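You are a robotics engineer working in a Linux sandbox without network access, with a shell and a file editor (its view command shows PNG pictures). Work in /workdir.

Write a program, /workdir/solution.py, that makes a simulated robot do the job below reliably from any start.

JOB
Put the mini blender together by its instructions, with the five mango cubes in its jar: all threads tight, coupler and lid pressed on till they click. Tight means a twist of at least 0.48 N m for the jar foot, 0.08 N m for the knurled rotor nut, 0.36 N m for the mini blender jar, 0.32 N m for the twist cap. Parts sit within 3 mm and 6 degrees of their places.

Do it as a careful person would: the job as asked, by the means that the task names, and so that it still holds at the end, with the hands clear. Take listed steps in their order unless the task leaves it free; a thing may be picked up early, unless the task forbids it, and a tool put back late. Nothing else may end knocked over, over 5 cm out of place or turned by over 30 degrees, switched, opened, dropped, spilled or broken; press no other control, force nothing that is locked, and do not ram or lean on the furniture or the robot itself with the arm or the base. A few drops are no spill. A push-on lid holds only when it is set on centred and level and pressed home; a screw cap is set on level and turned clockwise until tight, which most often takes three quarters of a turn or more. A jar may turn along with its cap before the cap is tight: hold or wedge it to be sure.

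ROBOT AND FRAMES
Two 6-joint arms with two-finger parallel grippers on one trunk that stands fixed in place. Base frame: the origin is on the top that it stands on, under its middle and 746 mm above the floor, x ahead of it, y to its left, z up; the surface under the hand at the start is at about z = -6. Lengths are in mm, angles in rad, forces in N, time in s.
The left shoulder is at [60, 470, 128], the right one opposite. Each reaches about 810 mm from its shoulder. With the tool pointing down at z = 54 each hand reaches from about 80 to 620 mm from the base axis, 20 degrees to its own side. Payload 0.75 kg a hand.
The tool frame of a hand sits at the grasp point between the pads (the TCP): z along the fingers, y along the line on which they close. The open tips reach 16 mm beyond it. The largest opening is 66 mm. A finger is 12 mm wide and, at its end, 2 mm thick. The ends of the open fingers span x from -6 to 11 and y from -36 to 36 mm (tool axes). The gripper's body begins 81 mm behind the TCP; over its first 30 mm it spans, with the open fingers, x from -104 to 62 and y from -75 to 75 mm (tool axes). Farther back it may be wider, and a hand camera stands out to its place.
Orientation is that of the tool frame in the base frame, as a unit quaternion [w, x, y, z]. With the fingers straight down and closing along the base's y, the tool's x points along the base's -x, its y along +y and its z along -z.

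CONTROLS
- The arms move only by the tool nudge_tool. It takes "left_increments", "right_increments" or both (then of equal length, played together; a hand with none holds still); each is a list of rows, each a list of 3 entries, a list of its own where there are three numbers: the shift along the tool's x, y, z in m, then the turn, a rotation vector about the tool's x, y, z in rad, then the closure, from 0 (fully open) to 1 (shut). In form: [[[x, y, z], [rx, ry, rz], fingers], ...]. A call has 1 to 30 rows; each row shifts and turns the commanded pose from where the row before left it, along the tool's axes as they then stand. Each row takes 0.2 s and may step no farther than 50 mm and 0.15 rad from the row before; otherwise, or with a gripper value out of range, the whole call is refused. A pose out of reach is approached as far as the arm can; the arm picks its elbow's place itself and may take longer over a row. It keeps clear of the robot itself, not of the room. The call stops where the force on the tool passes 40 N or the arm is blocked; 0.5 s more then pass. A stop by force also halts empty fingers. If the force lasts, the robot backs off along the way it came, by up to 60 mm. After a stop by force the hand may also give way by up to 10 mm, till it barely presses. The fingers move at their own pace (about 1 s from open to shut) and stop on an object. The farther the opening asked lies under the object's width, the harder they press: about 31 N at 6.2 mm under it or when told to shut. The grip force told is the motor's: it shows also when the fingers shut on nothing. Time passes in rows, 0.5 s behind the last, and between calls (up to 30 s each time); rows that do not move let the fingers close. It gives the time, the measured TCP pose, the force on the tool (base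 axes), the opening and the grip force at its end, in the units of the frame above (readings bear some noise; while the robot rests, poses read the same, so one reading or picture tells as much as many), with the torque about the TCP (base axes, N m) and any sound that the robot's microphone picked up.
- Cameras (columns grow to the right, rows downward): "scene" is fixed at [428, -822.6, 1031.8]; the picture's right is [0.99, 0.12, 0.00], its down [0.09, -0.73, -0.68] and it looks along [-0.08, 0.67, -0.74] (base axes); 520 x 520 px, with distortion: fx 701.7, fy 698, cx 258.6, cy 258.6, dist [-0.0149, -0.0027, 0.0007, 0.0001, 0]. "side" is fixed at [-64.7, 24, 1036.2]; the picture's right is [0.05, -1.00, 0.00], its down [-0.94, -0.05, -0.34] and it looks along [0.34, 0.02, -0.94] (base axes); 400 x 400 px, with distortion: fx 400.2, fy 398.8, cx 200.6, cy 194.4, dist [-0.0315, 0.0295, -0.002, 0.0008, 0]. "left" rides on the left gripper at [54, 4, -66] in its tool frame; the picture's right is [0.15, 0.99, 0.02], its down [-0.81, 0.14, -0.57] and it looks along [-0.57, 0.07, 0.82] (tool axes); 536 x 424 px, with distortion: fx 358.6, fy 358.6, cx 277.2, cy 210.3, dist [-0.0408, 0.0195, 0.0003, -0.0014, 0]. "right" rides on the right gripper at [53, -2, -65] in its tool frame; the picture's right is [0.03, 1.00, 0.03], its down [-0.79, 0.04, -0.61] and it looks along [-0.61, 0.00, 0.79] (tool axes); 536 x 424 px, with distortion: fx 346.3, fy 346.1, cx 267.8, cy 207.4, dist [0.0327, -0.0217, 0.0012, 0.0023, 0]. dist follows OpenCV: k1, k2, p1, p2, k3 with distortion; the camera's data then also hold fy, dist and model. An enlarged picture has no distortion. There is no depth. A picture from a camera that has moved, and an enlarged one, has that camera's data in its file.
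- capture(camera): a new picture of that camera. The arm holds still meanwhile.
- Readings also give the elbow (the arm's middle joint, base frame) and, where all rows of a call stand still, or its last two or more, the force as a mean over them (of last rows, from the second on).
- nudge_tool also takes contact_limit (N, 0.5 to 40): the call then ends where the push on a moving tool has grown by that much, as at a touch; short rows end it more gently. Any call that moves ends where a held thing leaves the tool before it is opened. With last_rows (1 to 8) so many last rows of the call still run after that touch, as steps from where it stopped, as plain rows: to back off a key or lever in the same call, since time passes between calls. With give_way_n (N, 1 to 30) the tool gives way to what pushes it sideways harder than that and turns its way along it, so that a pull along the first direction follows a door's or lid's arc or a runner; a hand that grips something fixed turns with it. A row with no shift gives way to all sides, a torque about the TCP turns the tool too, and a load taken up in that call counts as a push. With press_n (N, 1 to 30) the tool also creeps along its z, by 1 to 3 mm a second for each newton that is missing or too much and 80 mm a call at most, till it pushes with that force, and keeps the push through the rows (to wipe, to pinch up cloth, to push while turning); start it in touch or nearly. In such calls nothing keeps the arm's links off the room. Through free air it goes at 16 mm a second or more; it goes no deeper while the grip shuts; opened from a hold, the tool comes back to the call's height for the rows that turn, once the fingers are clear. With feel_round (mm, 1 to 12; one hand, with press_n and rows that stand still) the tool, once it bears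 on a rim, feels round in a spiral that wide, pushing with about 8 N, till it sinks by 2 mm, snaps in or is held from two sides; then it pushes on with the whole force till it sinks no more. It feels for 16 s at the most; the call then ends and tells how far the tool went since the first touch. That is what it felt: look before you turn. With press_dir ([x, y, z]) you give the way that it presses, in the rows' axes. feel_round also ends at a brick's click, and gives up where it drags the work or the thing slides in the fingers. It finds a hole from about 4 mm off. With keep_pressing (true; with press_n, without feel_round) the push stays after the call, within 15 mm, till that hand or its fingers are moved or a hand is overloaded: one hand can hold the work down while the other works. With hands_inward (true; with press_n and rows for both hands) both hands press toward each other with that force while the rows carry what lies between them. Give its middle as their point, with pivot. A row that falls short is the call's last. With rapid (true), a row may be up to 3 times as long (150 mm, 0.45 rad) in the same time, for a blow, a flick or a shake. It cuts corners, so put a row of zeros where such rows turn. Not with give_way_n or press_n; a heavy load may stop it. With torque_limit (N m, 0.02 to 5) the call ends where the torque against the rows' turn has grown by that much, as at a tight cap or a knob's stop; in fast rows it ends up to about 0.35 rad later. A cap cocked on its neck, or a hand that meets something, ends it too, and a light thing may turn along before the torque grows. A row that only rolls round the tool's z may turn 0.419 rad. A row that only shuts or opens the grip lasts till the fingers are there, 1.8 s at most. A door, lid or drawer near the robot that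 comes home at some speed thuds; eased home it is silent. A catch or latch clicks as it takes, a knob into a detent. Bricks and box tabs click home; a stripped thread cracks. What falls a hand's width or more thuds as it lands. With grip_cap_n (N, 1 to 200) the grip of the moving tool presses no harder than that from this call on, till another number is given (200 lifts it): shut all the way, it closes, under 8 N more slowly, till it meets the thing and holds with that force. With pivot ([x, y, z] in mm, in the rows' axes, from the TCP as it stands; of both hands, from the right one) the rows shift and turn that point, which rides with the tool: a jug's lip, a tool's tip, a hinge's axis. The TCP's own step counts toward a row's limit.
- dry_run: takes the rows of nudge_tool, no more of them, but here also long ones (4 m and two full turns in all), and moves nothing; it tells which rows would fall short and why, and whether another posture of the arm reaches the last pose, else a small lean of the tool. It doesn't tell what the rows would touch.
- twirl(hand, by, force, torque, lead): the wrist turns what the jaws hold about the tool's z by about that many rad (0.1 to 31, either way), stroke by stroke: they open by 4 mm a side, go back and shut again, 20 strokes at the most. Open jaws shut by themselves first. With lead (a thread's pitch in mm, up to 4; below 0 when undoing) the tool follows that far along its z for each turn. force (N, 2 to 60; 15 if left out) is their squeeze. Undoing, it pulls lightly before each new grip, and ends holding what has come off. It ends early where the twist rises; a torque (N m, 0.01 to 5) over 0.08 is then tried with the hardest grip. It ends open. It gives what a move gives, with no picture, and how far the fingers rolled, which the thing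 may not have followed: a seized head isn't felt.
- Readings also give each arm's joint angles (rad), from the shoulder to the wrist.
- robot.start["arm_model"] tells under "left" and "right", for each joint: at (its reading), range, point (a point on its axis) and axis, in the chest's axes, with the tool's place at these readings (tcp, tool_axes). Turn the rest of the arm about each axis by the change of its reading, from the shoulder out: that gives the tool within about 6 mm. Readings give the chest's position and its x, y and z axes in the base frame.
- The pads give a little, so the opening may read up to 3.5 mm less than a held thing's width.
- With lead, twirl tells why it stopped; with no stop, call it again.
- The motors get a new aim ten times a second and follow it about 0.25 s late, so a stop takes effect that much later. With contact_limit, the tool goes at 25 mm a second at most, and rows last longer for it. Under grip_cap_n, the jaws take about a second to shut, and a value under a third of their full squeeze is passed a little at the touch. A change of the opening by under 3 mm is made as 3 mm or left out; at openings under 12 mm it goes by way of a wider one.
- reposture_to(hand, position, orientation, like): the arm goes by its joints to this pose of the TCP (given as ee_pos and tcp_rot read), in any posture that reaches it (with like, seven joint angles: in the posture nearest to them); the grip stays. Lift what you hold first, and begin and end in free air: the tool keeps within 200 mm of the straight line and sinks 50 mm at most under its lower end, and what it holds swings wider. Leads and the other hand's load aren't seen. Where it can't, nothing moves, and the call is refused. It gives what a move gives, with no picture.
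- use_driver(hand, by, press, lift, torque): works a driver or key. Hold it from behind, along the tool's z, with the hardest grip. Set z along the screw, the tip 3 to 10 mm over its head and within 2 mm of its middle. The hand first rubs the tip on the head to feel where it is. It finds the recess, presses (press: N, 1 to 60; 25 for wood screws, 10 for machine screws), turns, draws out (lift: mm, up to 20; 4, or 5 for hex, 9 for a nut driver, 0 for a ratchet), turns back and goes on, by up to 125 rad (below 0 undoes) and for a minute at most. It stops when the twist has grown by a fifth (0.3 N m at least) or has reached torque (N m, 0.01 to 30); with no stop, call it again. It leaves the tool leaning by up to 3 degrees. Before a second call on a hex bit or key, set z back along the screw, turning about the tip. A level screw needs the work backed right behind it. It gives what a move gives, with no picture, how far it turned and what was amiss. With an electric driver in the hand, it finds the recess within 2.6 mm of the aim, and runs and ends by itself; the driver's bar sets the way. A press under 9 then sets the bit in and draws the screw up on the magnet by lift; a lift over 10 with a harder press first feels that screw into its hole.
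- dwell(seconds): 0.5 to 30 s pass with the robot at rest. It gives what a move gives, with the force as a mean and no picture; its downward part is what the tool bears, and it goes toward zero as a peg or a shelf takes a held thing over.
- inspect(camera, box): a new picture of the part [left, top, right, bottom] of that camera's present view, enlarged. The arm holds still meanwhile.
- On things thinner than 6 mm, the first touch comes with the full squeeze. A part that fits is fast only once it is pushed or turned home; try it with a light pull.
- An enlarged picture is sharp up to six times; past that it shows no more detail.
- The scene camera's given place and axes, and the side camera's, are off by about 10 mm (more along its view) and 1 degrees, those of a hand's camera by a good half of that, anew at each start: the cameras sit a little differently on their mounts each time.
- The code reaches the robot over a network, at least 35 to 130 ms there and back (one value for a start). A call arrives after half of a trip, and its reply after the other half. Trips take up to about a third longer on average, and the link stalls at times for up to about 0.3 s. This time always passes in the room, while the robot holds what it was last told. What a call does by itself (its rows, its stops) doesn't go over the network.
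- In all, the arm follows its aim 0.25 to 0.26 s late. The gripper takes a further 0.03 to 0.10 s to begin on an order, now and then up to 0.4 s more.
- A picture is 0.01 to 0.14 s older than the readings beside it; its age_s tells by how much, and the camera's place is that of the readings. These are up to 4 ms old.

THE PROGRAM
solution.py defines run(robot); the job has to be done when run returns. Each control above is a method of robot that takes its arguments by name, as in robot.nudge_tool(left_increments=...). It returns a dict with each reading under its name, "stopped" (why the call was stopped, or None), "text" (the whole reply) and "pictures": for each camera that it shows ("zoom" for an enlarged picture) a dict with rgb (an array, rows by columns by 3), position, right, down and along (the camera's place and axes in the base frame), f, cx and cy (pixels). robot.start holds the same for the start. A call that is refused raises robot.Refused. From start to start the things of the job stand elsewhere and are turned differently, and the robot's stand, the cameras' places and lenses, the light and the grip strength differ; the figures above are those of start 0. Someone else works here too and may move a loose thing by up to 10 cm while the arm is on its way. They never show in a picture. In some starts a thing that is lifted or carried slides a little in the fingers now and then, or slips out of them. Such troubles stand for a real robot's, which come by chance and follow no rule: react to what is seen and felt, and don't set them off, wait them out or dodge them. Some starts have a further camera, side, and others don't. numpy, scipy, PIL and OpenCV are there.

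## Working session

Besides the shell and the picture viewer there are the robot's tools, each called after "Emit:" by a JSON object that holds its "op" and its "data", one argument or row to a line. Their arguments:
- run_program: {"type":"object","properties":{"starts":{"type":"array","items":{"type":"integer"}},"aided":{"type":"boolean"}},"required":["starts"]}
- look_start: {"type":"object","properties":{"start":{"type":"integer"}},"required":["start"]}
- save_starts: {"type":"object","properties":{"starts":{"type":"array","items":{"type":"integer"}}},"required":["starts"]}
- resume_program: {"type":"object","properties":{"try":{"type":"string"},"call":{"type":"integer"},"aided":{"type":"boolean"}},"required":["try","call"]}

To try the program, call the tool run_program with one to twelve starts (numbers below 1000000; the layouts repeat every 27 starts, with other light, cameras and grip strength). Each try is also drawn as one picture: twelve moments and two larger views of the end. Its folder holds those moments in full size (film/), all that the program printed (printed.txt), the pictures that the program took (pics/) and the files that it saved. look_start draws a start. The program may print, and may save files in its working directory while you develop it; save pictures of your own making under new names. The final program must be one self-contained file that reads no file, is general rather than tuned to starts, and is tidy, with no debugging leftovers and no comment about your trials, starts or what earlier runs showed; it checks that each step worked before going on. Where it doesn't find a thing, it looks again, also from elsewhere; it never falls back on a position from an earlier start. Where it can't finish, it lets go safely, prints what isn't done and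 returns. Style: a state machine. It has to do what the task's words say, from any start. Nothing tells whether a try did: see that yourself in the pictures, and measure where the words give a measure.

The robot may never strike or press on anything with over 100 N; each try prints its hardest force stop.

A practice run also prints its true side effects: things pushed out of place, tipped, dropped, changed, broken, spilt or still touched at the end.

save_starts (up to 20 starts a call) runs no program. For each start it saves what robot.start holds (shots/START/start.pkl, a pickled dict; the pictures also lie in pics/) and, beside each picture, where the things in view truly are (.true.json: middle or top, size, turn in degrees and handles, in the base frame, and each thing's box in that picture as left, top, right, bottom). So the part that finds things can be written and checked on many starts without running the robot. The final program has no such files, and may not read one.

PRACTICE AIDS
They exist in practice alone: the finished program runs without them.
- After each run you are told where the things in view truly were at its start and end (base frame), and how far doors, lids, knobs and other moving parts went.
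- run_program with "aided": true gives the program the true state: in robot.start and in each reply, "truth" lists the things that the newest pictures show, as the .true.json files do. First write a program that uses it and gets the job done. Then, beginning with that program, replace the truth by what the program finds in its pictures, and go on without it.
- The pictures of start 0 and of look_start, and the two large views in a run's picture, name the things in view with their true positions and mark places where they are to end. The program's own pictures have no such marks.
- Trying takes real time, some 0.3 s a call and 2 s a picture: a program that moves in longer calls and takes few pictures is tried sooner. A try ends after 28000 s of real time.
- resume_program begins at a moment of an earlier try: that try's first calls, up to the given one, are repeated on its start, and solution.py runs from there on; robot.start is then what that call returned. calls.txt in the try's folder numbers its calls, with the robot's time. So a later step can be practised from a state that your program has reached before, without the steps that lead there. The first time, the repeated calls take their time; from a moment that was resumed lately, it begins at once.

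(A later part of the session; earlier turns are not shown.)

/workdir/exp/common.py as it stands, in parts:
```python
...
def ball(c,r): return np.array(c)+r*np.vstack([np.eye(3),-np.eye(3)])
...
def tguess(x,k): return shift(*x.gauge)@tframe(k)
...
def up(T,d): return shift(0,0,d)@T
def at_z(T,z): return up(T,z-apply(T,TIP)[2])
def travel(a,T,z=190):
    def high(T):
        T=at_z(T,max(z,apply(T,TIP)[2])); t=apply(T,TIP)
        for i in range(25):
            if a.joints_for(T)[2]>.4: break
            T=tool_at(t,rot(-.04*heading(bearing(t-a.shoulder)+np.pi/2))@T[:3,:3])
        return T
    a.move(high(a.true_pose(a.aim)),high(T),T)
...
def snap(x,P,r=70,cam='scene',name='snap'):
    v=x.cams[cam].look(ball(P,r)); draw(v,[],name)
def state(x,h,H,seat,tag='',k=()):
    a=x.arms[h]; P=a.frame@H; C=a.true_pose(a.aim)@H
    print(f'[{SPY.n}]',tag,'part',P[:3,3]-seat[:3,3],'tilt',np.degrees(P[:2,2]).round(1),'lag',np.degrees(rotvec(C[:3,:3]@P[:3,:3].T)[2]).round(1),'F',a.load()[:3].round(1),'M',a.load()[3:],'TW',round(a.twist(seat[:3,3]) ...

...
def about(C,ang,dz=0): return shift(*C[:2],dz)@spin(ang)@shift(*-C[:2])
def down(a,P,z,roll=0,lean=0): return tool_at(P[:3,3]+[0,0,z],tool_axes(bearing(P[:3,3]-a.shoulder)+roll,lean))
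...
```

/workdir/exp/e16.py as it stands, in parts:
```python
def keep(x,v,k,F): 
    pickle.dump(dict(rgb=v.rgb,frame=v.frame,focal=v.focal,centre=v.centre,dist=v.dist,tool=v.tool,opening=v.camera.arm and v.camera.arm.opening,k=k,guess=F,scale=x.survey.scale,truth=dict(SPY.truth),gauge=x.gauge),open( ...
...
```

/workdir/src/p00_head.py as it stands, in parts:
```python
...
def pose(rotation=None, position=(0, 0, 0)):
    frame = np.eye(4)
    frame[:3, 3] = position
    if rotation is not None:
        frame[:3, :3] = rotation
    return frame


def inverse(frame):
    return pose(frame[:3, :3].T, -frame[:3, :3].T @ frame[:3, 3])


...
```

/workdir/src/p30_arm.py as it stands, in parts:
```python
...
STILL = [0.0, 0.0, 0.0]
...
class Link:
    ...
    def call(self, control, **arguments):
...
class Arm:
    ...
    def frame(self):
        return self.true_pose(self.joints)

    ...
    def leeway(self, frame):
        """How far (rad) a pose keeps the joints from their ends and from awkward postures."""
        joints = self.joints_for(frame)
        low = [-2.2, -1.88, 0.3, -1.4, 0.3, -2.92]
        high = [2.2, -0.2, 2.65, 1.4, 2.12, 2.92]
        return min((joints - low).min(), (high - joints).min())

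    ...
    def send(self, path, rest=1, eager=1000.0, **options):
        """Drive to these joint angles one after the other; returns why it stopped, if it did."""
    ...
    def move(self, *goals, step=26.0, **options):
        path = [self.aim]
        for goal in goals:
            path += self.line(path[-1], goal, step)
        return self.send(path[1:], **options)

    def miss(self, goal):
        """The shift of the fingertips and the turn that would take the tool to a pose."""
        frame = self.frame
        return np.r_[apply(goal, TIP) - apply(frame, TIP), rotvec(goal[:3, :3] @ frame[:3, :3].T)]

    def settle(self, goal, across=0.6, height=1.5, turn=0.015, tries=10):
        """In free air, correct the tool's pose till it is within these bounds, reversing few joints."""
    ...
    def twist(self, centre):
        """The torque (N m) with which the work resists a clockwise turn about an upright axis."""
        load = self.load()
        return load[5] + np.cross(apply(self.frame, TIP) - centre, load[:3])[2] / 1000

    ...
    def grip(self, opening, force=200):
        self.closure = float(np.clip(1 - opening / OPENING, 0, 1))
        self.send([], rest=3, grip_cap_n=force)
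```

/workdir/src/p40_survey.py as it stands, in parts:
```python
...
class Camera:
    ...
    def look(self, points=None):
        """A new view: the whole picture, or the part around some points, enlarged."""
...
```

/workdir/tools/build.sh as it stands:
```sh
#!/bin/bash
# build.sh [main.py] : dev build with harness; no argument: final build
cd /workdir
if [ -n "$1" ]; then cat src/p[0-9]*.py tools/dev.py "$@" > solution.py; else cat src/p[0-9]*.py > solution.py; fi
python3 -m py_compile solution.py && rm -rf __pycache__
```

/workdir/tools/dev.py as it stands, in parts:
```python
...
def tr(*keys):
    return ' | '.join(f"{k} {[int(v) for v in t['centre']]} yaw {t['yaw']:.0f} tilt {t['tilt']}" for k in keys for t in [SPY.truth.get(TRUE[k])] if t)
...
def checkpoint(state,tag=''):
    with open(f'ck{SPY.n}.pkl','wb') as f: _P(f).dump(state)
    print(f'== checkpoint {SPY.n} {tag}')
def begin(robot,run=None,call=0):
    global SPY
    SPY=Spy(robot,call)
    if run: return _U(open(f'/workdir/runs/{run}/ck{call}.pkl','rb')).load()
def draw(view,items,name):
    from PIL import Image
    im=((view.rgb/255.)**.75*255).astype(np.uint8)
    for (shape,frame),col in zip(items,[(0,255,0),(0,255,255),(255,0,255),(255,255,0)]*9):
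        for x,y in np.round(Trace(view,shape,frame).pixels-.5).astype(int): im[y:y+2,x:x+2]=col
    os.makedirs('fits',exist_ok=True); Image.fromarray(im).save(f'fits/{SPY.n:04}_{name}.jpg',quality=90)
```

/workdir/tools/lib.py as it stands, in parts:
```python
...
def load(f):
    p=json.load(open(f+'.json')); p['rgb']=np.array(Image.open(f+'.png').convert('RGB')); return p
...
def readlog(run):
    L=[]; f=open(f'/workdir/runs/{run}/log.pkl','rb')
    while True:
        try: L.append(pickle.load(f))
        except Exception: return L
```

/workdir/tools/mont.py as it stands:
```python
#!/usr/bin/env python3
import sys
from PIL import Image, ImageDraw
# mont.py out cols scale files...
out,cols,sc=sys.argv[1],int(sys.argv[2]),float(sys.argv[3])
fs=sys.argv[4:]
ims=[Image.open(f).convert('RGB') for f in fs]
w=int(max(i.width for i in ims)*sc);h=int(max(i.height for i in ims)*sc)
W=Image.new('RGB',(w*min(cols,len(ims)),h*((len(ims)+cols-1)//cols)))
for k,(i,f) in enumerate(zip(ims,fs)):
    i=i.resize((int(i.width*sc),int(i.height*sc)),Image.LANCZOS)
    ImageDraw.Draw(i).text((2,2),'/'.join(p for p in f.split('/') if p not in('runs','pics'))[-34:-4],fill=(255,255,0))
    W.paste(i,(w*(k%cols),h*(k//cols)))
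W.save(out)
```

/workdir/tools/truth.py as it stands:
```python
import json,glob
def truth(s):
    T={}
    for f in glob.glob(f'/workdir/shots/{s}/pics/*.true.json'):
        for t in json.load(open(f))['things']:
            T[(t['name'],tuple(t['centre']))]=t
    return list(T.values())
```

Emit:
{"op": "resume_program", "data": {
  "try": "024_start34",
  "call": 438,
  "aided": true
}}

```text
start 34: the program ran to its end; ended at 947 s after 69 calls; force stops 0; side effects: mb jar is still touched; picture: runs/026_start34/film.png
truly, at the start (base frame, mm): mini blender base middle [294.0, -11.0, 39.0], turned 177.0 degrees; four-winged rotor middle [276.0, 337.0, 2.0], turned 75.0 degrees; sealing ring middle [427.0, 283.0, 20.0], turned 52.0 degrees; mango cube middle [159.0, -295.0, 12.0], turned 159.0 degrees; mango cube middle [176.0, -244.0, 12.0], turned -73.0 degrees; mango cube middle [216.0, -302.0, 12.0], turned 142.0 degrees; mango cube middle [225.0, -244.0, 12.0], turned -2.0 degrees; mango cube middle [54.0, -276.0, 1.0], turned -156.0 degrees; drive coupler middle [250.0, 180.0, 2.0], turned -131.0 degrees; jar foot middle [408.0, 184.0, 19.0], turned -74.0 degrees; knurled rotor nut middle [263.0, 254.0, 2.0], turned -76.0 degrees; mini blender jar middle [354.0, -190.0, 60.0], turned 122.0 degrees; mini blender lid middle [209.0, -168.0, 10.0], turned 120.0 degrees; twist cap middle [342.0, -320.0, 8.0], turned 164.0 degrees; mini blender leaflet middle [547.0, -38.0, 114.0], turned -99.0 degrees; blender jar tray middle [263.0, -228.0, -3.0], turned -95.0 degrees
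truly, at the end (base frame, mm): mini blender base middle [286.0, -8.0, 39.0], turned 134.0 degrees; four-winged rotor middle [285.0, -8.0, 111.0], turned 83.0 degrees; sealing ring middle [286.0, -9.0, 102.0], turned -13.0 degrees; mango cube middle [160.0, -295.0, 12.0], turned 158.0 degrees; mango cube middle [178.0, -244.0, 12.0], turned -74.0 degrees; mango cube middle [217.0, -302.0, 12.0], turned 142.0 degrees; mango cube middle [227.0, -245.0, 12.0], turned -2.0 degrees; mango cube middle [54.0, -276.0, 1.0], turned -156.0 degrees; jar foot middle [286.0, -8.0, 101.0], turned 128.0 degrees; knurled rotor nut middle [286.0, -8.0, 127.0], turned -77.0 degrees; mini blender jar middle [283.0, -52.0, 210.0], turned 119.0 degrees; mini blender lid middle [211.0, -168.0, 10.0], turned 119.0 degrees; twist cap middle [343.0, -321.0, 8.0], turned 164.0 degrees; mini blender leaflet middle [547.0, -38.0, 114.0], turned -99.0 degrees; blender jar tray middle [264.0, -228.0, -3.0], turned -96.0 degrees; small fruit board middle [212.0, -283.0, -2.0], turned 84.0 degrees
== checkpoint 467 viewed
inside 52.7 0.0 jar [354, -191, 60] yaw 122 tilt 0
5 [ 0.87  2.11 -1.57] 52.7 jar [353, -194, 63] yaw 122 tilt 1
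12 [ 1.05  2.19 -7.47] 52.7 jar [353, -194, 69] yaw 122 tilt 1
52.8 jar [353, -194, 69] yaw 122 tilt 1
52.9 jar [353, -194, 69] yaw 122 tilt 1
jar [354, -193, 60] yaw 122 tilt 0
wall 2.6 jar [356, -194, 60] yaw 120 tilt 0
10 [ -1.31  -0.54 -10.34] 2.6 jar [357, -194, 69] yaw 120 tilt 2
40 [ -2.19   0.07 -39.46] 2.6 jar [359, -195, 97] yaw 120 tilt 2
2.6 jar [359, -195, 97] yaw 120 tilt 2 [ 1.08  0.14 -7.65 -0.03 -0.02  0.04]
2.6 jar [359, -195, 97] yaw 120 tilt 2 [ 1.32 -0.18 -6.66  0.03  0.03  0.04]
2.6 jar [359, -195, 97] yaw 120 tilt 2 [ 0.95  0.33 -7.51 -0.05 -0.03  0.02]
2.6 jar [359, -195, 97] yaw 120 tilt 2 [ 1.08  0.45 -5.43 -0.02 -0.01 -0.  ]
== checkpoint 501 held
jar [283, -52, 210] yaw 119 tilt 2 [288.95 -67.46 144.84]
== checkpoint 507 shown
```

```bash
cd /workdir && python3 tools/mont.py /tmp/m.png 4 0.7 runs/026_start34/fits/*.jpg
```

```text
(no output)
```

View /tmp/m.png

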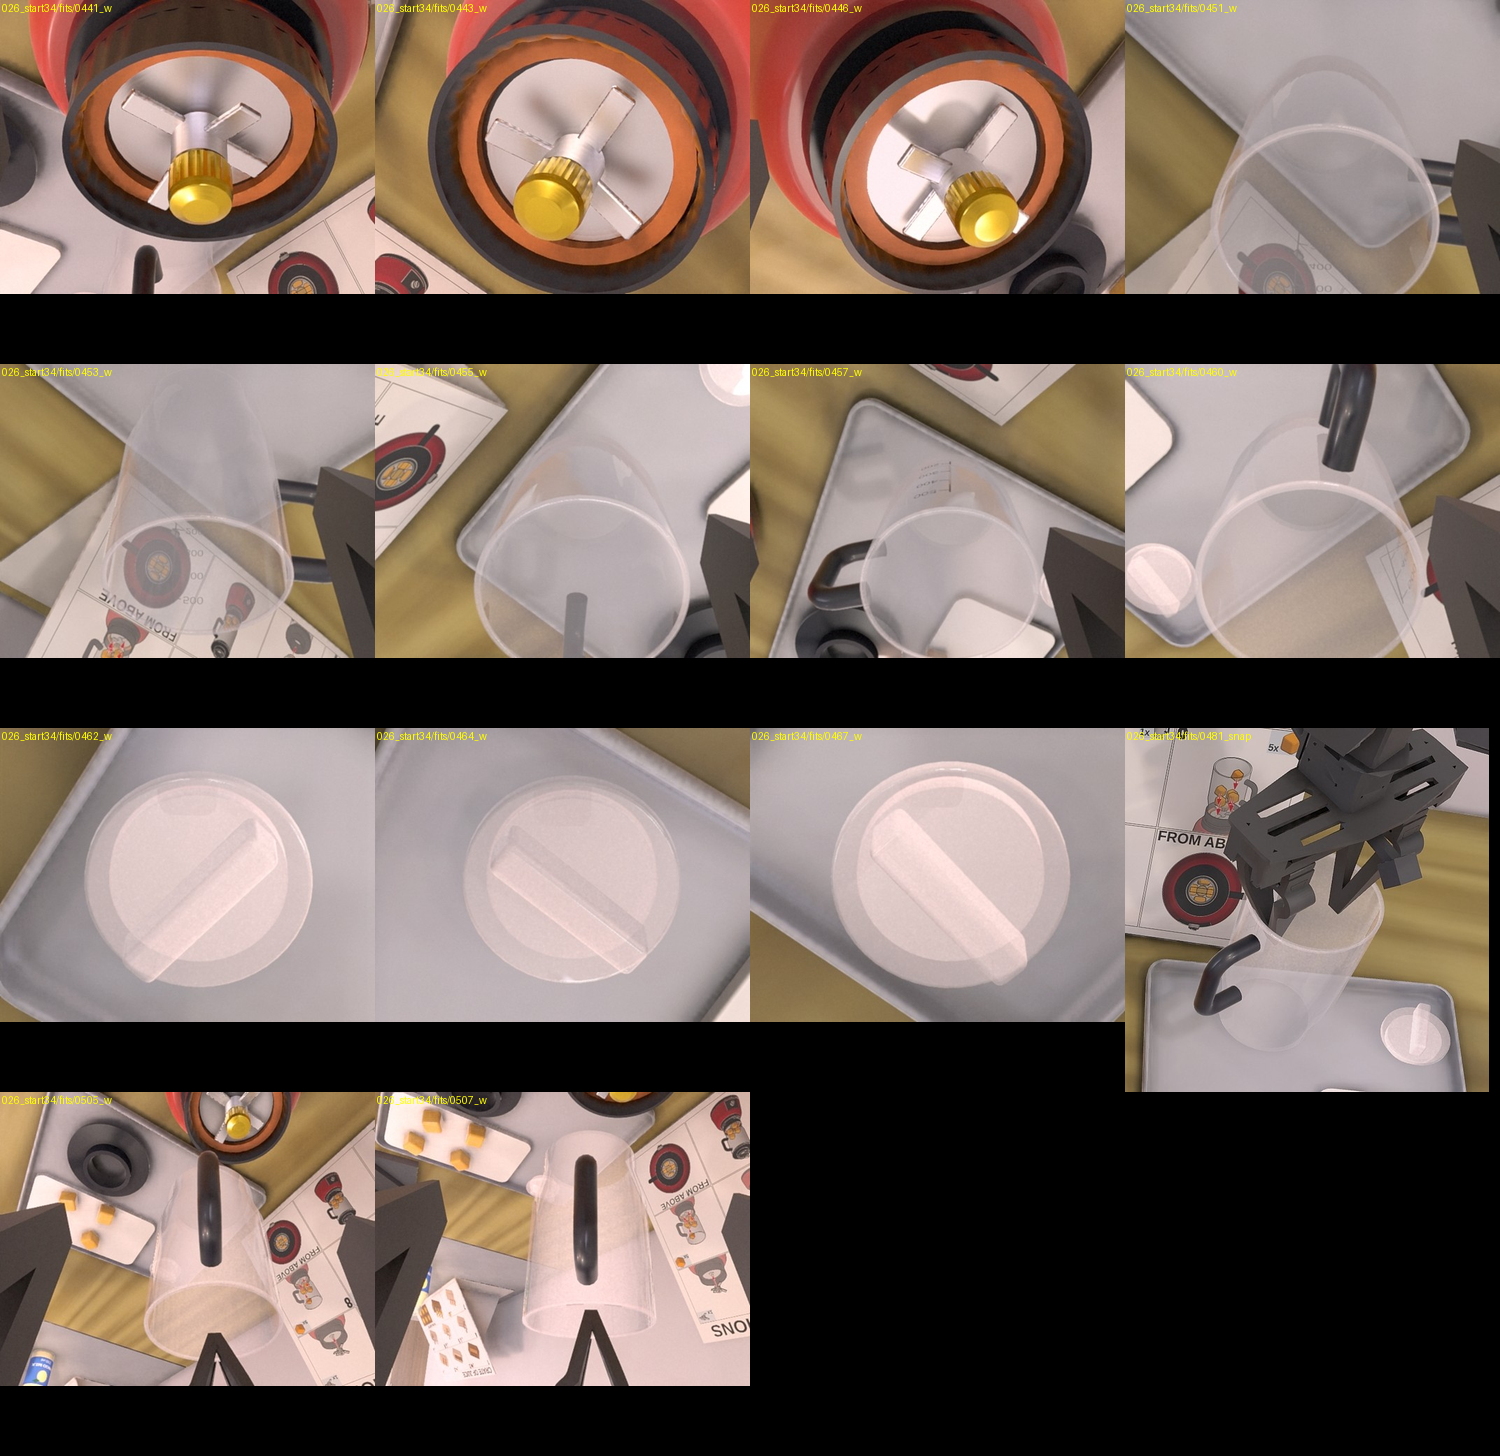

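```bash
cd /workdir && cat runs/016_start34/printed.txt | cut -c1-230 | tail -22; cat runs/017_start34/printed.txt | cut -c1-230 | tail -20
```

```text
  gripped 3.0 33.3 [ 0.29 -0.78 -1.17]
  held foot sup 0.76 moved [-2.84 -0.4   1.64] [ 1.73 -2.12 -0.04] open 3.0
  held foot sup 0.76 moved [ 0.42  0.43 -0.5 ] [-1.68  2.38 -0.22] open 3.0
base 0.8353229606070083 0.06935123042505593 [-0.16 -0.26 -0.17]
True
[121] 12 part [ 0.13  0.09 11.53] tilt [-0.1 -0. ] lag -0.1 F [ 10.9 -18.2   2.6] M [0.18 0.15 0.02] o 3.0 foot [294, -11, 111] yaw -98 tilt 1
[122] 9 part [0.18 0.25 9.98] tilt [-0.   0.1] lag -0.0 F [  9.6 -16.5   2.3] M [0.21 0.15 0.  ] o 3.0 foot [294, -11, 109] yaw -98 tilt 1
[123] 6 part [-0.09  0.86  6.66] tilt [ 0.  -0.1] lag 0.1 F [ 10.2 -17.3   0.9] M [0.2  0.2  0.02] o 3.0 foot [294, -10, 106] yaw -98 tilt 1
[124] 3 part [0.05 0.61 2.68] tilt [-0.   0.1] lag 0.1 F [  8.8 -15.   -0.5] M [0.24 0.23 0.03] o 3.0 foot [294, -11, 102] yaw -98 tilt 0
[125] 0 part [0.24 0.57 2.56] tilt [-0.2  0.3] lag 0.1 F [  9.5 -16.1   5. ] M [0.36 0.12 0.04] o 3.0 foot [294, -11, 102] yaw -98 tilt 0
[126] -3 part [0.33 0.18 2.6 ] tilt [-0.3  0.7] lag 0.0 F [ 3.5 -5.6  3.7] M [ 0.12 -0.03  0.02] o 3.0 foot [294, -11, 102] yaw -98 tilt 0
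== checkpoint 127 foot on
[128] 20 part [0.15 0.12 2.06] tilt [-0.1  0.8] lag -0.1 F [-9.1 15.8  1.1] M [-0.07 -0.14  0.03] o 3.0 foot [294, -11, 102] yaw -118 tilt 0 | base [294, -11, 39] yaw 178 tilt 0
[129] 40 part [ 0.06 -0.16  1.77] tilt [0.  0.6] lag -0.3 F [-7.2 12.3  0.4] M [-0.04 -0.07  0.06] o 2.9 foot [294, -11, 102] yaw -138 tilt 0 | base [294, -11, 39] yaw 178 tilt 0
[130] 60 part [0.36 0.21 1.59] tilt [-0.   0.7] lag -0.3 F [-7.8 13.9 -0.3] M [-0.28 -0.01  0.07] o 2.9 foot [294, -11, 102] yaw -157 tilt 0 | base [294, -11, 39] yaw 178 tilt 0
[131] 80 part [1.69 1.09 1.14] tilt [0.  0.4] lag -2.4 F [-9.4 17.8 -0.7] M [-0.14 -0.12  0.38] o 3.3 foot [294, -11, 101] yaw -173 tilt 0 | base [294, -11, 39] yaw 178 tilt 0
[132] 100 part [6.86 3.55 0.92] tilt [-0.3  0.4] lag -4.2 F [ 11.1 -17.7   5.5] M [0.25 0.29 0.5 ] o 4.7 foot [294, -11, 101] yaw 178 tilt 0 | base [294, -11, 39] yaw 178 tilt 0
[133] 120 part [0.41 1.43 0.27] tilt [-0.   0.6] lag -2.2 F [  9.4 -20.5   4.7] M [0.34 0.11 0.35] o 4.0 foot [290, -10, 101] yaw 152 tilt 0 | base [290, -10, 39] yaw 158 tilt 0
[134] 140 part [ 1.89  3.54 -0.06] tilt [-0.1  0.3] lag -2.9 F [-3.1  5.  -8. ] M [-0.21 -0.05  0.36] o 4.1 foot [292, -6, 101] yaw 133 tilt 0 | base [292, -6, 39] yaw 139 tilt 0
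[135] 160 part [ 1.97  3.18 -1.3 ] tilt [-0.1  0.2] lag -3.0 F [  8.7 -18.3   3.3] M [0.3  0.13 0.44] o 4.6 foot [291, -5, 101] yaw 118 tilt 0 | base [291, -5, 39] yaw 123 tilt 0
[136] 180 part [ 1.96  4.35 -0.96] tilt [-0.5 -0.2] lag -3.2 F [  5.6 -11.    1.9] M [-0.23 -0.07  0.46] o 4.4 foot [293, -3, 101] yaw 97 tilt 0 | base [293, -3, 39] yaw 103 tilt 0
== checkpoint 136 foot turned
[131] 50 part [ 0.59 -1.66  0.09] tilt [-0.8  2.1] lag 0.1 F [ 0.2  0.4 18.6] M [-0.05  0.04 -0.01] TW 0.01 o 3.0 foot [294, -11, 102] yaw -149 tilt 0 | base [294, -11, 39] yaw 178 tilt 0
        lead [ -1.52  43.36 -10.93   5.05   6.18  -3.29] tau [  0.27 -11.53  -4.84   0.02  -0.14   0.02]
[132] 60 part [ 0.47 -1.24 -0.24] tilt [-0.7  2.1] lag 0.2 F [ 0.7  0.9 17.6] M [-0.14  0.2   0.01] TW 0.06 o 3.0 foot [294, -11, 102] yaw -159 tilt 0 | base [294, -11, 39] yaw 178 tilt 0
        lead [ -2.51  46.09 -17.37   7.27   9.2   -6.06] tau [  0.76 -10.93  -4.57  -0.02  -0.09  -0.01]
[133] 70 part [ 0.91 -0.44 -0.63] tilt [-0.7  1.9] lag -0.9 F [-0.   2.4 18.4] M [-0.12  0.22  0.1 ] TW 0.17 o 3.0 foot [294, -11, 102] yaw -166 tilt 0 | base [294, -11, 39] yaw 178 tilt 0
        lead [ -4.32  46.18 -19.14   5.22   7.26  12.01] tau [  0.82 -10.66  -5.06  -0.     0.31  -0.13]
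[134] 80 part [ 1.78  0.21 -0.47] tilt [-0.6  1.7] lag -2.2 F [-1.2  2.9 18.6] M [ 0.05 -0.08  0.31] TW 0.36 o 3.3 foot [294, -11, 101] yaw -173 tilt 0 | base [294, -11, 39] yaw 178 tilt 0
        lead [-7.65 40.95 -9.08  5.02 -1.06 30.98] tau [  0.47 -10.22  -5.36   0.24   0.55  -0.36]
[135] 90 part [ 3.98  1.53 -0.76] tilt [-0.6  1.5] lag -3.0 F [-0.5  1.8 18.3] M [-0.    0.    0.39] TW 0.41 o 3.8 foot [294, -11, 101] yaw -179 tilt 0 | base [294, -10, 39] yaw 178 tilt 0
        lead [-12.17  33.53   3.82   2.86  -9.76  40.05] tau [  0.63 -10.62  -5.1    0.16   0.26  -0.41]
[136] 100 part [ 7.51  2.77 -1.54] tilt [-1.1  2. ] lag -4.0 F [-0.6  2.7  9.3] M [-0.05  0.13  0.48] TW 0.52 o 4.8 foot [294, -10, 101] yaw 177 tilt 0 | base [294, -10, 39] yaw 177 tilt 0
        lead [-18.08  53.11 -34.64  -1.43  21.57  52.15] tau [ 0.88 -4.56 -2.97  0.09  0.51 -0.52]
[137] 110 part [10.31  2.69 -1.67] tilt [-1.4  2.2] lag -4.5 F [1.5 2.1 7. ] M [-0.19  0.4   0.53] TW 0.62 o 5.7 foot [294, -10, 101] yaw 172 tilt 0 | base [294, -10, 39] yaw 177 tilt 0
        lead [-21.61  46.86 -22.78  -4.18  20.6   56.37] tau [ 1.92 -3.65 -2.27  0.09  0.17 -0.56]
[138] 120 part [ 7.24  0.42 -2.66] tilt [-1.3  2. ] lag -3.5 F [-0.4  0.4  5.7] M [ 0.06 -0.08  0.46] TW 0.45 o 5.5 foot [292, -11, 101] yaw 161 tilt 0 | base [292, -11, 39] yaw 167 tilt 0
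        lead [-13.19  33.95  -2.24  -5.56   9.15  48.19] tau [ 0.29 -2.63 -2.18  0.14  0.07 -0.46]
[139] 130 part [ 4.13  0.08 -3.17] tilt [-1.2  1.6] lag -2.8 F [-0.6  1.6  5.6] M [0.03 0.01 0.44] TW 0.42 o 5.3 foot [290, -10, 101] yaw 150 tilt 0 | base [290, -10, 39] yaw 156 tilt 0
        lead [-6.58 30.94  0.99 -6.44  2.71 41.87] tau [ 0.46 -2.   -2.27  0.09  0.36 -0.47]
[140] relax part [ 0.88  0.65 -3.28] tilt [-1.2  1.8] lag -1.3 F [-0.4 -0.7 -3.1] M [ 0.13 -0.25  0.35] TW 0.33 o 4.5 foot [289, -9, 101] yaw 148 tilt 0 | base [289, -9, 39] yaw 154 tilt 0
== checkpoint 142 foot tight
```

```bash
cd /workdir && cat runs/018_start34/printed.txt | cut -c1-200 | tail -12; sed -n '1,7p' exp/e16.py | head -6 >> exp/common.py; cat > exp/e17.py <<'E'
def run(robot):
    x=begin(robot,'026_start34',467); s=x.survey.scale; h='right'; a=x.arms[h]
    C=tguess(x,'foot')[:3,3]
    J=tguess(x,'jar'); T=down(a,J,100*s,2.6)
    a.closure=1-38/66; travel(a,up(T,45)); a.settle(up(T,45)); a.move(T,step=5); a.settle(T); a.grip(66); a.send([],rest=3); print('inside',a.opening,a.miss(T),tr('jar')); H=inverse(T)@J
    a.move(up(T,20),step=4); v=x.cams[h].look(); keep(x,v,'held',a.frame@H)
    for i in range(2):
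        x.link.call('nudge_tool',right_increments=[[[0,0,-.08],STILL,0],[STILL,STILL,0],[[0,0,.08],STILL,0],[STILL,STILL,0]],rapid=True); print('shake',a.opening,tr('jar'),(a.frame@H)[:3,3]-x.gauge)
    a.move(at_z(a.frame,255))
    seat=pose(None,C+[0,0,28*s]); T=down(a,seat,100*s,2.6); print(a.leeway(up(T,30))); a.move(up(T,36)); a.move(up(T,14),step=5); a.settle(up(T,13)); x.cams['side'].look()
    v=x.cams[h].look(ball(C+[0,0,40],55)); keep(x,v,'held',a.frame@H); draw(v,[],'h'); x.H=H; x.T=T; x.seat=seat; checkpoint(x,'jar over')
    for d in (9,6,3,0,-3,-6):
        a.move(up(T,d),step=2); state(x,h,H,seat,d,['jar'])
    snap(x,C,100,'side'); checkpoint(x,'jar on')
    for t in range(20,321,20):
        G=about(C,-np.radians(t),-8)@T
        if a.leeway(G)<0: break
        a.move(G); state(x,h,H,seat,t,['jar','base'])
        if a.twist(C)>.5: break
    checkpoint(x,'jar turned')
E
bash tools/build.sh exp/common.py exp/e17.py
```

```text
[152] 0 part [ 0.22 -0.91  0.88] tilt [-0.9  1.3] lag -0.2 F [-1.5  4.8 18.8] M [ 0.23 -0.42  0.07] TW 0.06 o 62.8 foot [289, -9, 101] yaw 148 tilt 0 | base [289, -9, 39] yaw 154 tilt 0
[153] 5 part [ 2.81 -0.65  0.77] tilt [-1.   1.6] lag -1.7 F [ 0.9  1.5 16. ] M [-0.11  0.11  0.22] TW 0.22 o 62.8 foot [292, -9, 101] yaw 145 tilt 0 | base [292, -9, 39] yaw 151 tilt 0
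[154] 10 part [5.45 0.16 0.94] tilt [-0.9  1.6] lag -3.8 F [-0.2  0.7 13.7] M [ 0.11 -0.34  0.54] TW 0.54 o 62.7 foot [294, -8, 101] yaw 142 tilt 0 | base [294, -8, 39] yaw 148 tilt 0
[155] 15 part [ 8.34 -0.21  0.85] tilt [-1.1  1.8] lag -5.0 F [ 0.2  2.2 13.9] M [ 0.   -0.03  0.68] TW 0.69 o 62.8 foot [297, -8, 101] yaw 139 tilt 0 | base [297, -8, 39] yaw 144 tilt 0
[156] 20 part [ 9.56 -0.39  1.26] tilt [-1.3  1.9] lag -5.4 F [ 0.8  1.6 10.6] M [-0.22  0.34  0.73] TW 0.74 o 63.2 foot [298, -9, 101] yaw 136 tilt 0 | base [298, -9, 39] yaw 141 tilt 0
[157] 25 part [10.3  -0.93  1.84] tilt [-1.4  2.1] lag -5.6 F [ 1.3  1.9 12.6] M [-0.07  0.09  0.81] TW 0.83 o 63.6 foot [299, -9, 101] yaw 133 tilt 0 | base [299, -9, 39] yaw 139 tilt 0
[158] 30 part [10.17 -1.34  1.48] tilt [-1.1  2.3] lag -3.0 F [ 1.3  1.3 10.8] M [-0.2   0.33  0.33] TW 0.35 o 64.5 foot [299, -10, 101] yaw 132 tilt 0 | base [299, -10, 39] yaw 138 tilt 0
[159] 40 part [10.62 -1.65  1.81] tilt [-1.3  2.1] lag -4.8 F [ 1.   0.4 12. ] M [-0.15  0.18  0.65] TW 0.65 o 64.6 foot [299, -10, 101] yaw 129 tilt 0 | base [299, -10, 39] yaw 135 tilt 0
[160] 50 part [11.54 -3.23  2.48] tilt [-1.5  2.7] lag -4.8 F [ 0.4  1.9 11.2] M [-0.08  0.16  0.61] TW 0.63 o 64.5 foot [300, -11, 101] yaw 125 tilt 0 | base [300, -11, 39] yaw 131 tilt 0
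[161] 60 part [11.22 -3.93  2.35] tilt [-1.5  2.9] lag -3.4 F [ 1.4  0.8 10.8] M [-0.2   0.35  0.43] TW 0.44 o 64.7 foot [299, -12, 101] yaw 122 tilt 0 | base [299, -12, 39] yaw 127 tilt 0
[162] 70 part [10.54 -3.51  1.38] tilt [-1.5  2.7] lag -5.3 F [1.2 1.5 9.6] M [-0.19  0.4   0.68] TW 0.7 o 64.8 foot [299, -12, 101] yaw 121 tilt 0 | base [299, -12, 39] yaw 127 tilt 0
[163] relax part [10.56 -3.62  2.37] tilt [-1.6  2.8] lag 0.0 F [ 1.2 -0.9 -5. ] M [-0.07  0.1   0.05] TW 0.04 o 65.4 foot [299, -12, 101] yaw 121 tilt 0 | base [299, -12, 39] yaw 127 tilt 0
```

Emit:
{"op": "resume_program", "data": {
  "try": "026_start34",
  "call": 467,
  "aided": true
}}

```text
start 34: the program ran to its end; ended at 866 s after 38 calls; force stops 0; side effects: mb jar is still touched; picture: runs/027_start34/film.png
truly, at the start (base frame, mm): mini blender base middle [294.0, -11.0, 39.0], turned 177.0 degrees; four-winged rotor middle [276.0, 337.0, 2.0], turned 75.0 degrees; sealing ring middle [427.0, 283.0, 20.0], turned 52.0 degrees; mango cube middle [159.0, -295.0, 12.0], turned 159.0 degrees; mango cube middle [176.0, -244.0, 12.0], turned -73.0 degrees; mango cube middle [216.0, -302.0, 12.0], turned 142.0 degrees; mango cube middle [225.0, -244.0, 12.0], turned -2.0 degrees; mango cube middle [54.0, -276.0, 1.0], turned -156.0 degrees; drive coupler middle [250.0, 180.0, 2.0], turned -131.0 degrees; jar foot middle [408.0, 184.0, 19.0], turned -74.0 degrees; knurled rotor nut middle [263.0, 254.0, 2.0], turned -76.0 degrees; mini blender jar middle [354.0, -190.0, 60.0], turned 122.0 degrees; mini blender lid middle [209.0, -168.0, 10.0], turned 120.0 degrees; twist cap middle [342.0, -320.0, 8.0], turned 164.0 degrees; mini blender leaflet middle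 [547.0, -38.0, 114.0], turned -99.0 degrees; blender jar tray middle [263.0, -228.0, -3.0], turned -95.0 degrees
truly, at the end (base frame, mm): mini blender base middle [285.0, -8.0, 39.0], turned 134.0 degrees; four-winged rotor middle [286.0, -8.0, 111.0], turned 91.0 degrees; sealing ring middle [286.0, -9.0, 102.0], turned -13.0 degrees; mango cube middle [159.0, -295.0, 12.0], turned 159.0 degrees; mango cube middle [176.0, -244.0, 12.0], turned -73.0 degrees; mango cube middle [216.0, -302.0, 12.0], turned 142.0 degrees; mango cube middle [225.0, -244.0, 12.0], turned -2.0 degrees; mango cube middle [54.0, -276.0, 1.0], turned -156.0 degrees; jar foot middle [286.0, -8.0, 101.0], turned 128.0 degrees; knurled rotor nut middle [286.0, -8.0, 127.0], turned -77.0 degrees; mini blender jar middle [295.0, 0.0, 183.0], turned 125.0 degrees; mini blender lid middle [209.0, -168.0, 10.0], turned 120.0 degrees; twist cap middle [342.0, -320.0, 8.0], turned 164.0 degrees; mini blender leaflet middle [547.0, -38.0, 114.0], turned -99.0 degrees; blender jar tray middle [263.0, -228.0, -3.0], turned -95.0 degrees; blender parts tray middle [341.0, 243.0, 4.0], turned -103.0 degrees
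inside 49.4 [ 0.14 -0.24 -0.6   0.    0.   -0.01] jar [354, -190, 60] yaw 122 tilt 0
shake 49.5 jar [356, -187, 89] yaw 122 tilt 1 [ 366.4  -201.46   23.26]
shake 49.5 jar [356, -187, 89] yaw 121 tilt 1 [ 367.24 -201.57   23.46]
-0.29550420747930906
== checkpoint 497 jar over
[498] 9 part [ 5.51 -2.01 11.83] tilt [-0.1 -0.1] lag 0.3 F [-0.1 -1.7  1.6] M [-0.03 -0.05  0.04] TW 0.03 o 49.5 jar [283, 0, 182] yaw 144 tilt 1
[499] 6 part [ 9.34 -2.15 12.07] tilt [-0.5 -0.8] lag 0.6 F [ 0.6 -1.1  4.4] M [-0.03 -0.04  0.07] TW 0.06 o 49.5 jar [283, -1, 182] yaw 144 tilt 2
[500] 3 part [10.36 -2.34 11.93] tilt [-0.6 -1. ] lag 0.6 F [ 1.4 -1.8  5.3] M [0.06 0.14 0.1 ] TW 0.09 o 49.5 jar [282, -1, 182] yaw 144 tilt 2
[501] 0 part [10.58 -2.65 12.12] tilt [-0.7 -1.3] lag 0.7 F [ 1.2 -1.5  9. ] M [0.02 0.06 0.1 ] TW 0.09 o 49.5 jar [282, -1, 182] yaw 144 tilt 2
[502] -3 part [10.57 -2.65 12.08] tilt [-0.9 -1.5] lag 0.7 F [-0.7 -2.   9.1] M [-0.12 -0.2   0.05] TW 0.03 o 49.5 jar [282, -2, 183] yaw 144 tilt 2
[503] -6 part [10.29 -2.58 12.28] tilt [-0.9 -1.7] lag 0.7 F [-0.3 -2.7 12.2] M [-0.06 -0.09  0.04] TW 0.01 o 49.6 jar [282, -2, 183] yaw 144 tilt 3
== checkpoint 504 jar on
[505] 20 part [19.91 -5.93 13.12] tilt [-1.9 -1.8] lag -0.5 F [ 2.9 -3.3 22.7] M [0.16 0.25 0.54] TW 0.51 o 49.6 jar [295, 0, 183] yaw 125 tilt 3 | base [285, -8, 39] yaw 134 tilt 0
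== checkpoint 505 jar turned
```

```bash
cd /workdir && python3 - <<'E'
import sys; sys.path.insert(0,'tools')
from lib import *
for n,name,k,r in readlog('027_start34'):
    if n>480 and name=='nudge_tool':
        t=[t for t in r['truth'] if t['name']=='mini blender jar']
        print(n,len(k['right_increments']),np.array([row[0] for row in k['right_increments']]).sum(0)*1000,r['right_ee_pos'],r['right_joint angles'],r['right_wrist_force'],t and t[0]['centre'],[l for l in r['text'].split('\n') if ':' not in l[:25]][:2])
E
```

```text
481 4 [0. 0. 0.] [368.0, -212.4, 138.5] [0.724, 0.199, 0.0, 1.616, -0.056, 1.363, -2.571] [0.6, -0.1, 2.7] [356.0, -187.0, 89.0] ["right joints allow a turn about the tool's z of: [5.585, -0.349]"]
482 4 [0. 0. 0.] [368.8, -212.5, 138.7] [0.723, 0.201, 0.0, 1.613, -0.056, 1.365, -2.571] [1.1, 1.7, 3.0] [356.0, -187.0, 89.0] ["right joints allow a turn about the tool's z of: [5.585, -0.349]"]
483 7 [   2.64    5.64 -131.34] [370.2, -210.2, 265.6] [0.724, 0.206, 0.0, 1.18, -0.056, 1.806, -2.562] [-7.9, -7.3, -8.4] [357.0, -186.0, 215.0] ["right joints allow a turn about the tool's z of: [5.585, -0.349]"]
484 12 [ -19.65 -204.28    6.19] [291.0, -22.8, 245.2] [1.112, 0.785, 0.0, 0.276, -0.056, 2.145, -2.571] [-3.5, -7.5, -2.6] [278.0, -3.0, 195.0] ["right joints allow a turn about the tool's z of: [5.585, -0.349]"]
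485 5 [ 6.15 -4.25 13.36] [290.2, -14.4, 232.2] [1.122, 0.792, 0.0, 0.311, -0.059, 2.103, -2.573] [-5.0, -6.5, -2.8] [277.0, 5.0, 182.0] ["right joints allow a turn about the tool's z of: [5.585, -0.349]"]
486 2 [ 2.22  4.66 -1.58] [295.5, -16.2, 231.8] [1.112, 0.801, 0.0, 0.295, -0.058, 2.107, -2.581] [1.8, 5.7, 6.5] [283.0, 4.0, 182.0] ["right joints allow a turn about the tool's z of: [5.585, -0.349]"]
487 2 [-1.93 -1.34 -0.79] [295.7, -17.1, 233.0] [1.11, 0.782, 0.0, 0.328, -0.058, 2.089, -2.581] [-2.7, -4.5, -5.3] [283.0, 3.0, 182.0] ["right joints allow a turn about the tool's z of: [5.585, -0.349]"]
488 2 [-1.65 -2.06  0.06] [295.9, -17.6, 232.9] [1.11, 0.785, 0.0, 0.323, -0.058, 2.094, -2.583] [0.8, -0.5, -1.3] [283.0, 2.0, 182.0] ["right joints allow a turn about the tool's z of: [5.585, -0.349]"]
489 2 [-0.82 -1.3  -0.11] [296.1, -17.4, 231.8] [1.11, 0.784, 0.0, 0.328, -0.058, 2.091, -2.585] [4.8, 9.6, 7.2] [282.0, 2.0, 182.0] ["right joints allow a turn about the tool's z of: [5.585, -0.349]"]
490 2 [-1.03 -0.92 -2.02] [296.3, -17.2, 231.7] [1.112, 0.763, 0.0, 0.37, -0.065, 2.065, -2.587] [7.5, 14.8, 8.3] [281.0, 2.0, 181.0] ["right joints allow a turn about the tool's z of: [5.585, -0.349]"]
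491 2 [-1.49 -0.8  -3.32] [291.0, -16.8, 239.0] [1.121, 0.777, 0.0, 0.318, -0.065, 2.1, -2.585] [-1.0, -2.5, -0.6] [278.0, 3.0, 189.0] ["right joints allow a turn about the tool's z of: [5.585, -0.349]"]
492 2 [3.18 1.57 7.33] [293.7, -16.0, 231.4] [1.119, 0.768, 0.0, 0.36, -0.065, 2.072, -2.574] [6.2, 11.2, 10.9] [279.0, 3.0, 181.0] ["right joints allow a turn about the tool's z of: [5.585, -0.349]"]
493 2 [-0.2   1.01 -3.44] [291.8, -16.0, 235.4] [1.121, 0.778, 0.0, 0.328, -0.065, 2.091, -2.576] [-5.6, -10.4, -6.0] [279.0, 3.0, 185.0] ["right joints allow a turn about the tool's z of: [5.585, -0.349]"]
494 2 [2.31 2.06 4.52] [294.0, -15.9, 231.7] [1.117, 0.766, 0.0, 0.365, -0.065, 2.068, -2.576] [0.8, 1.9, 5.4] [279.0, 3.0, 181.0] ["right joints allow a turn about the tool's z of: [5.585, -0.349]"]
495 2 [-0.6   0.68 -3.2 ] [297.7, -18.3, 231.7] [1.107, 0.778, 0.0, 0.34, -0.061, 2.086, -2.583] [5.2, 8.8, 7.6] [283.0, 1.0, 181.0] ["right joints allow a turn about the tool's z of: [5.585, -0.349]"]
498 3 [-0.43  0.49  3.03] [299.4, -19.0, 231.6] [1.103, 0.756, 0.0, 0.382, -0.061, 2.058, -2.585] [7.5, 13.2, 10.7] [283.0, 0.0, 182.0] ["right joints allow a turn about the tool's z of: [5.585, -0.349]"]
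499 3 [ 0.12 -0.11  3.03] [302.6, -20.8, 231.6] [1.098, 0.719, 0.0, 0.456, -0.061, 2.011, -2.587] [8.8, 14.7, 13.8] [283.0, -1.0, 182.0] ["right joints allow a turn about the tool's z of: [5.585, -0.349]"]
500 3 [ 0.1  -0.13  3.03] [303.3, -21.4, 231.4] [1.096, 0.707, 0.0, 0.476, -0.061, 1.995, -2.588] [9.9, 14.2, 14.8] [282.0, -1.0, 182.0] ["right joints allow a turn about the tool's z of: [5.585, -0.349]"]
501 3 [ 0.09 -0.14  3.02] [303.5, -22.3, 231.5] [1.094, 0.691, 0.0, 0.504, -0.061, 1.977, -2.587] [7.3, 10.0, 15.8] [282.0, -1.0, 182.0] ["right joints allow a turn about the tool's z of: [5.585, -0.349]"]
502 3 [ 0.09 -0.15  3.02] [303.2, -22.7, 231.4] [1.094, 0.677, 0.0, 0.532, -0.061, 1.962, -2.587] [7.4, 13.8, 18.2] [282.0, -2.0, 183.0] ["right joints allow a turn about the tool's z of: [5.585, -0.349]"]
503 3 [ 0.08 -0.16  3.01] [302.9, -23.2, 231.5] [1.094, 0.663, 0.0, 0.555, -0.061, 1.946, -2.587] [7.4, 12.1, 20.7] [282.0, -2.0, 183.0] ["right joints allow a turn about the tool's z of: [5.585, -0.349]"]
505 5 [ 0.6  -5.43 15.52] [309.8, -25.6, 232.3] [1.086, 0.66, 0.0, 0.56, -0.075, 1.936, -2.271] [-3.0, -14.8, 16.2] [295.0, 0.0, 183.0] ["right joints allow a turn about the tool's z of: [5.236, -0.698]"]
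```

```bash
cd /workdir && python3 tools/mont.py /tmp/m.png 2 1 runs/027_start34/fits/*.jpg; python3 - <<'E'
import sys; sys.path.insert(0,'tools')
from lib import *
for n,name,k,r in readlog('027_start34'):
    if n in(468,479,483,491):
        print(n,[t for t in r['truth'] if t['name'] in('mini blender jar','jar foot')])
o=pickle.load(open(sorted(glob.glob('runs/027_start34/view*'))[-1],'rb')); print(o['gauge'],o['guess'][:3,3],o['tool'][:3,3])
E
```

```text
468 [{'name': 'jar foot', 'centre': [286.0, -8.0, 101.0], 'size': [83.0, 83.0, 50.0], 'yaw': 128.0, 'tilt': 0, 'foot_top_z': [76.0, 127.0], 'handles': [[261.0, 23.0, 110.0]]}, {'name': 'mini blender jar', 'centre': [354.0, -190.0, 60.0], 'size': [127.0, 89.0, 131.0], 'yaw': 122.0, 'tilt': 0, 'foot_top_z': [-6.0, 125.0], 'handles': [[323.0, -142.0, 80.0]]}]
479 [{'name': 'jar foot', 'centre': [286.0, -8.0, 101.0], 'size': [83.0, 83.0, 50.0], 'yaw': 128.0, 'tilt': 0, 'foot_top_z': [76.0, 127.0], 'handles': [[261.0, 23.0, 110.0]]}, {'name': 'mini blender jar', 'centre': [352.0, -190.0, 74.0], 'size': [127.0, 89.0, 131.0], 'yaw': 122.0, 'tilt': 1, 'foot_top_z': [8.0, 140.0], 'handles': [[322.0, -141.0, 94.0]]}]
483 [{'name': 'jar foot', 'centre': [286.0, -8.0, 101.0], 'size': [83.0, 83.0, 50.0], 'yaw': 128.0, 'tilt': 0, 'foot_top_z': [76.0, 127.0], 'handles': [[261.0, 23.0, 110.0]]}, {'name': 'mini blender jar', 'centre': [357.0, -186.0, 215.0], 'size': [127.0, 89.0, 131.0], 'yaw': 121.0, 'tilt': 1, 'foot_top_z': [149.0, 282.0], 'handles': [[327.0, -137.0, 236.0]]}]
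491 [{'name': 'jar foot', 'centre': [286.0, -8.0, 101.0], 'size': [83.0, 83.0, 50.0], 'yaw': 128.0, 'tilt': 0, 'foot_top_z': [76.0, 127.0], 'handles': [[261.0, 23.0, 110.0]]}, {'name': 'mini blender jar', 'centre': [278.0, 3.0, 189.0], 'size': [127.0, 89.0, 131.0], 'yaw': 144.0, 'tilt': 1, 'foot_top_z': [122.0, 255.0], 'handles': [[231.0, 36.0, 208.0]]}]
[ 8.97  5.72 -0.36] [298.38  -4.36 115.73] [295.61  -5.67 232.51]
```

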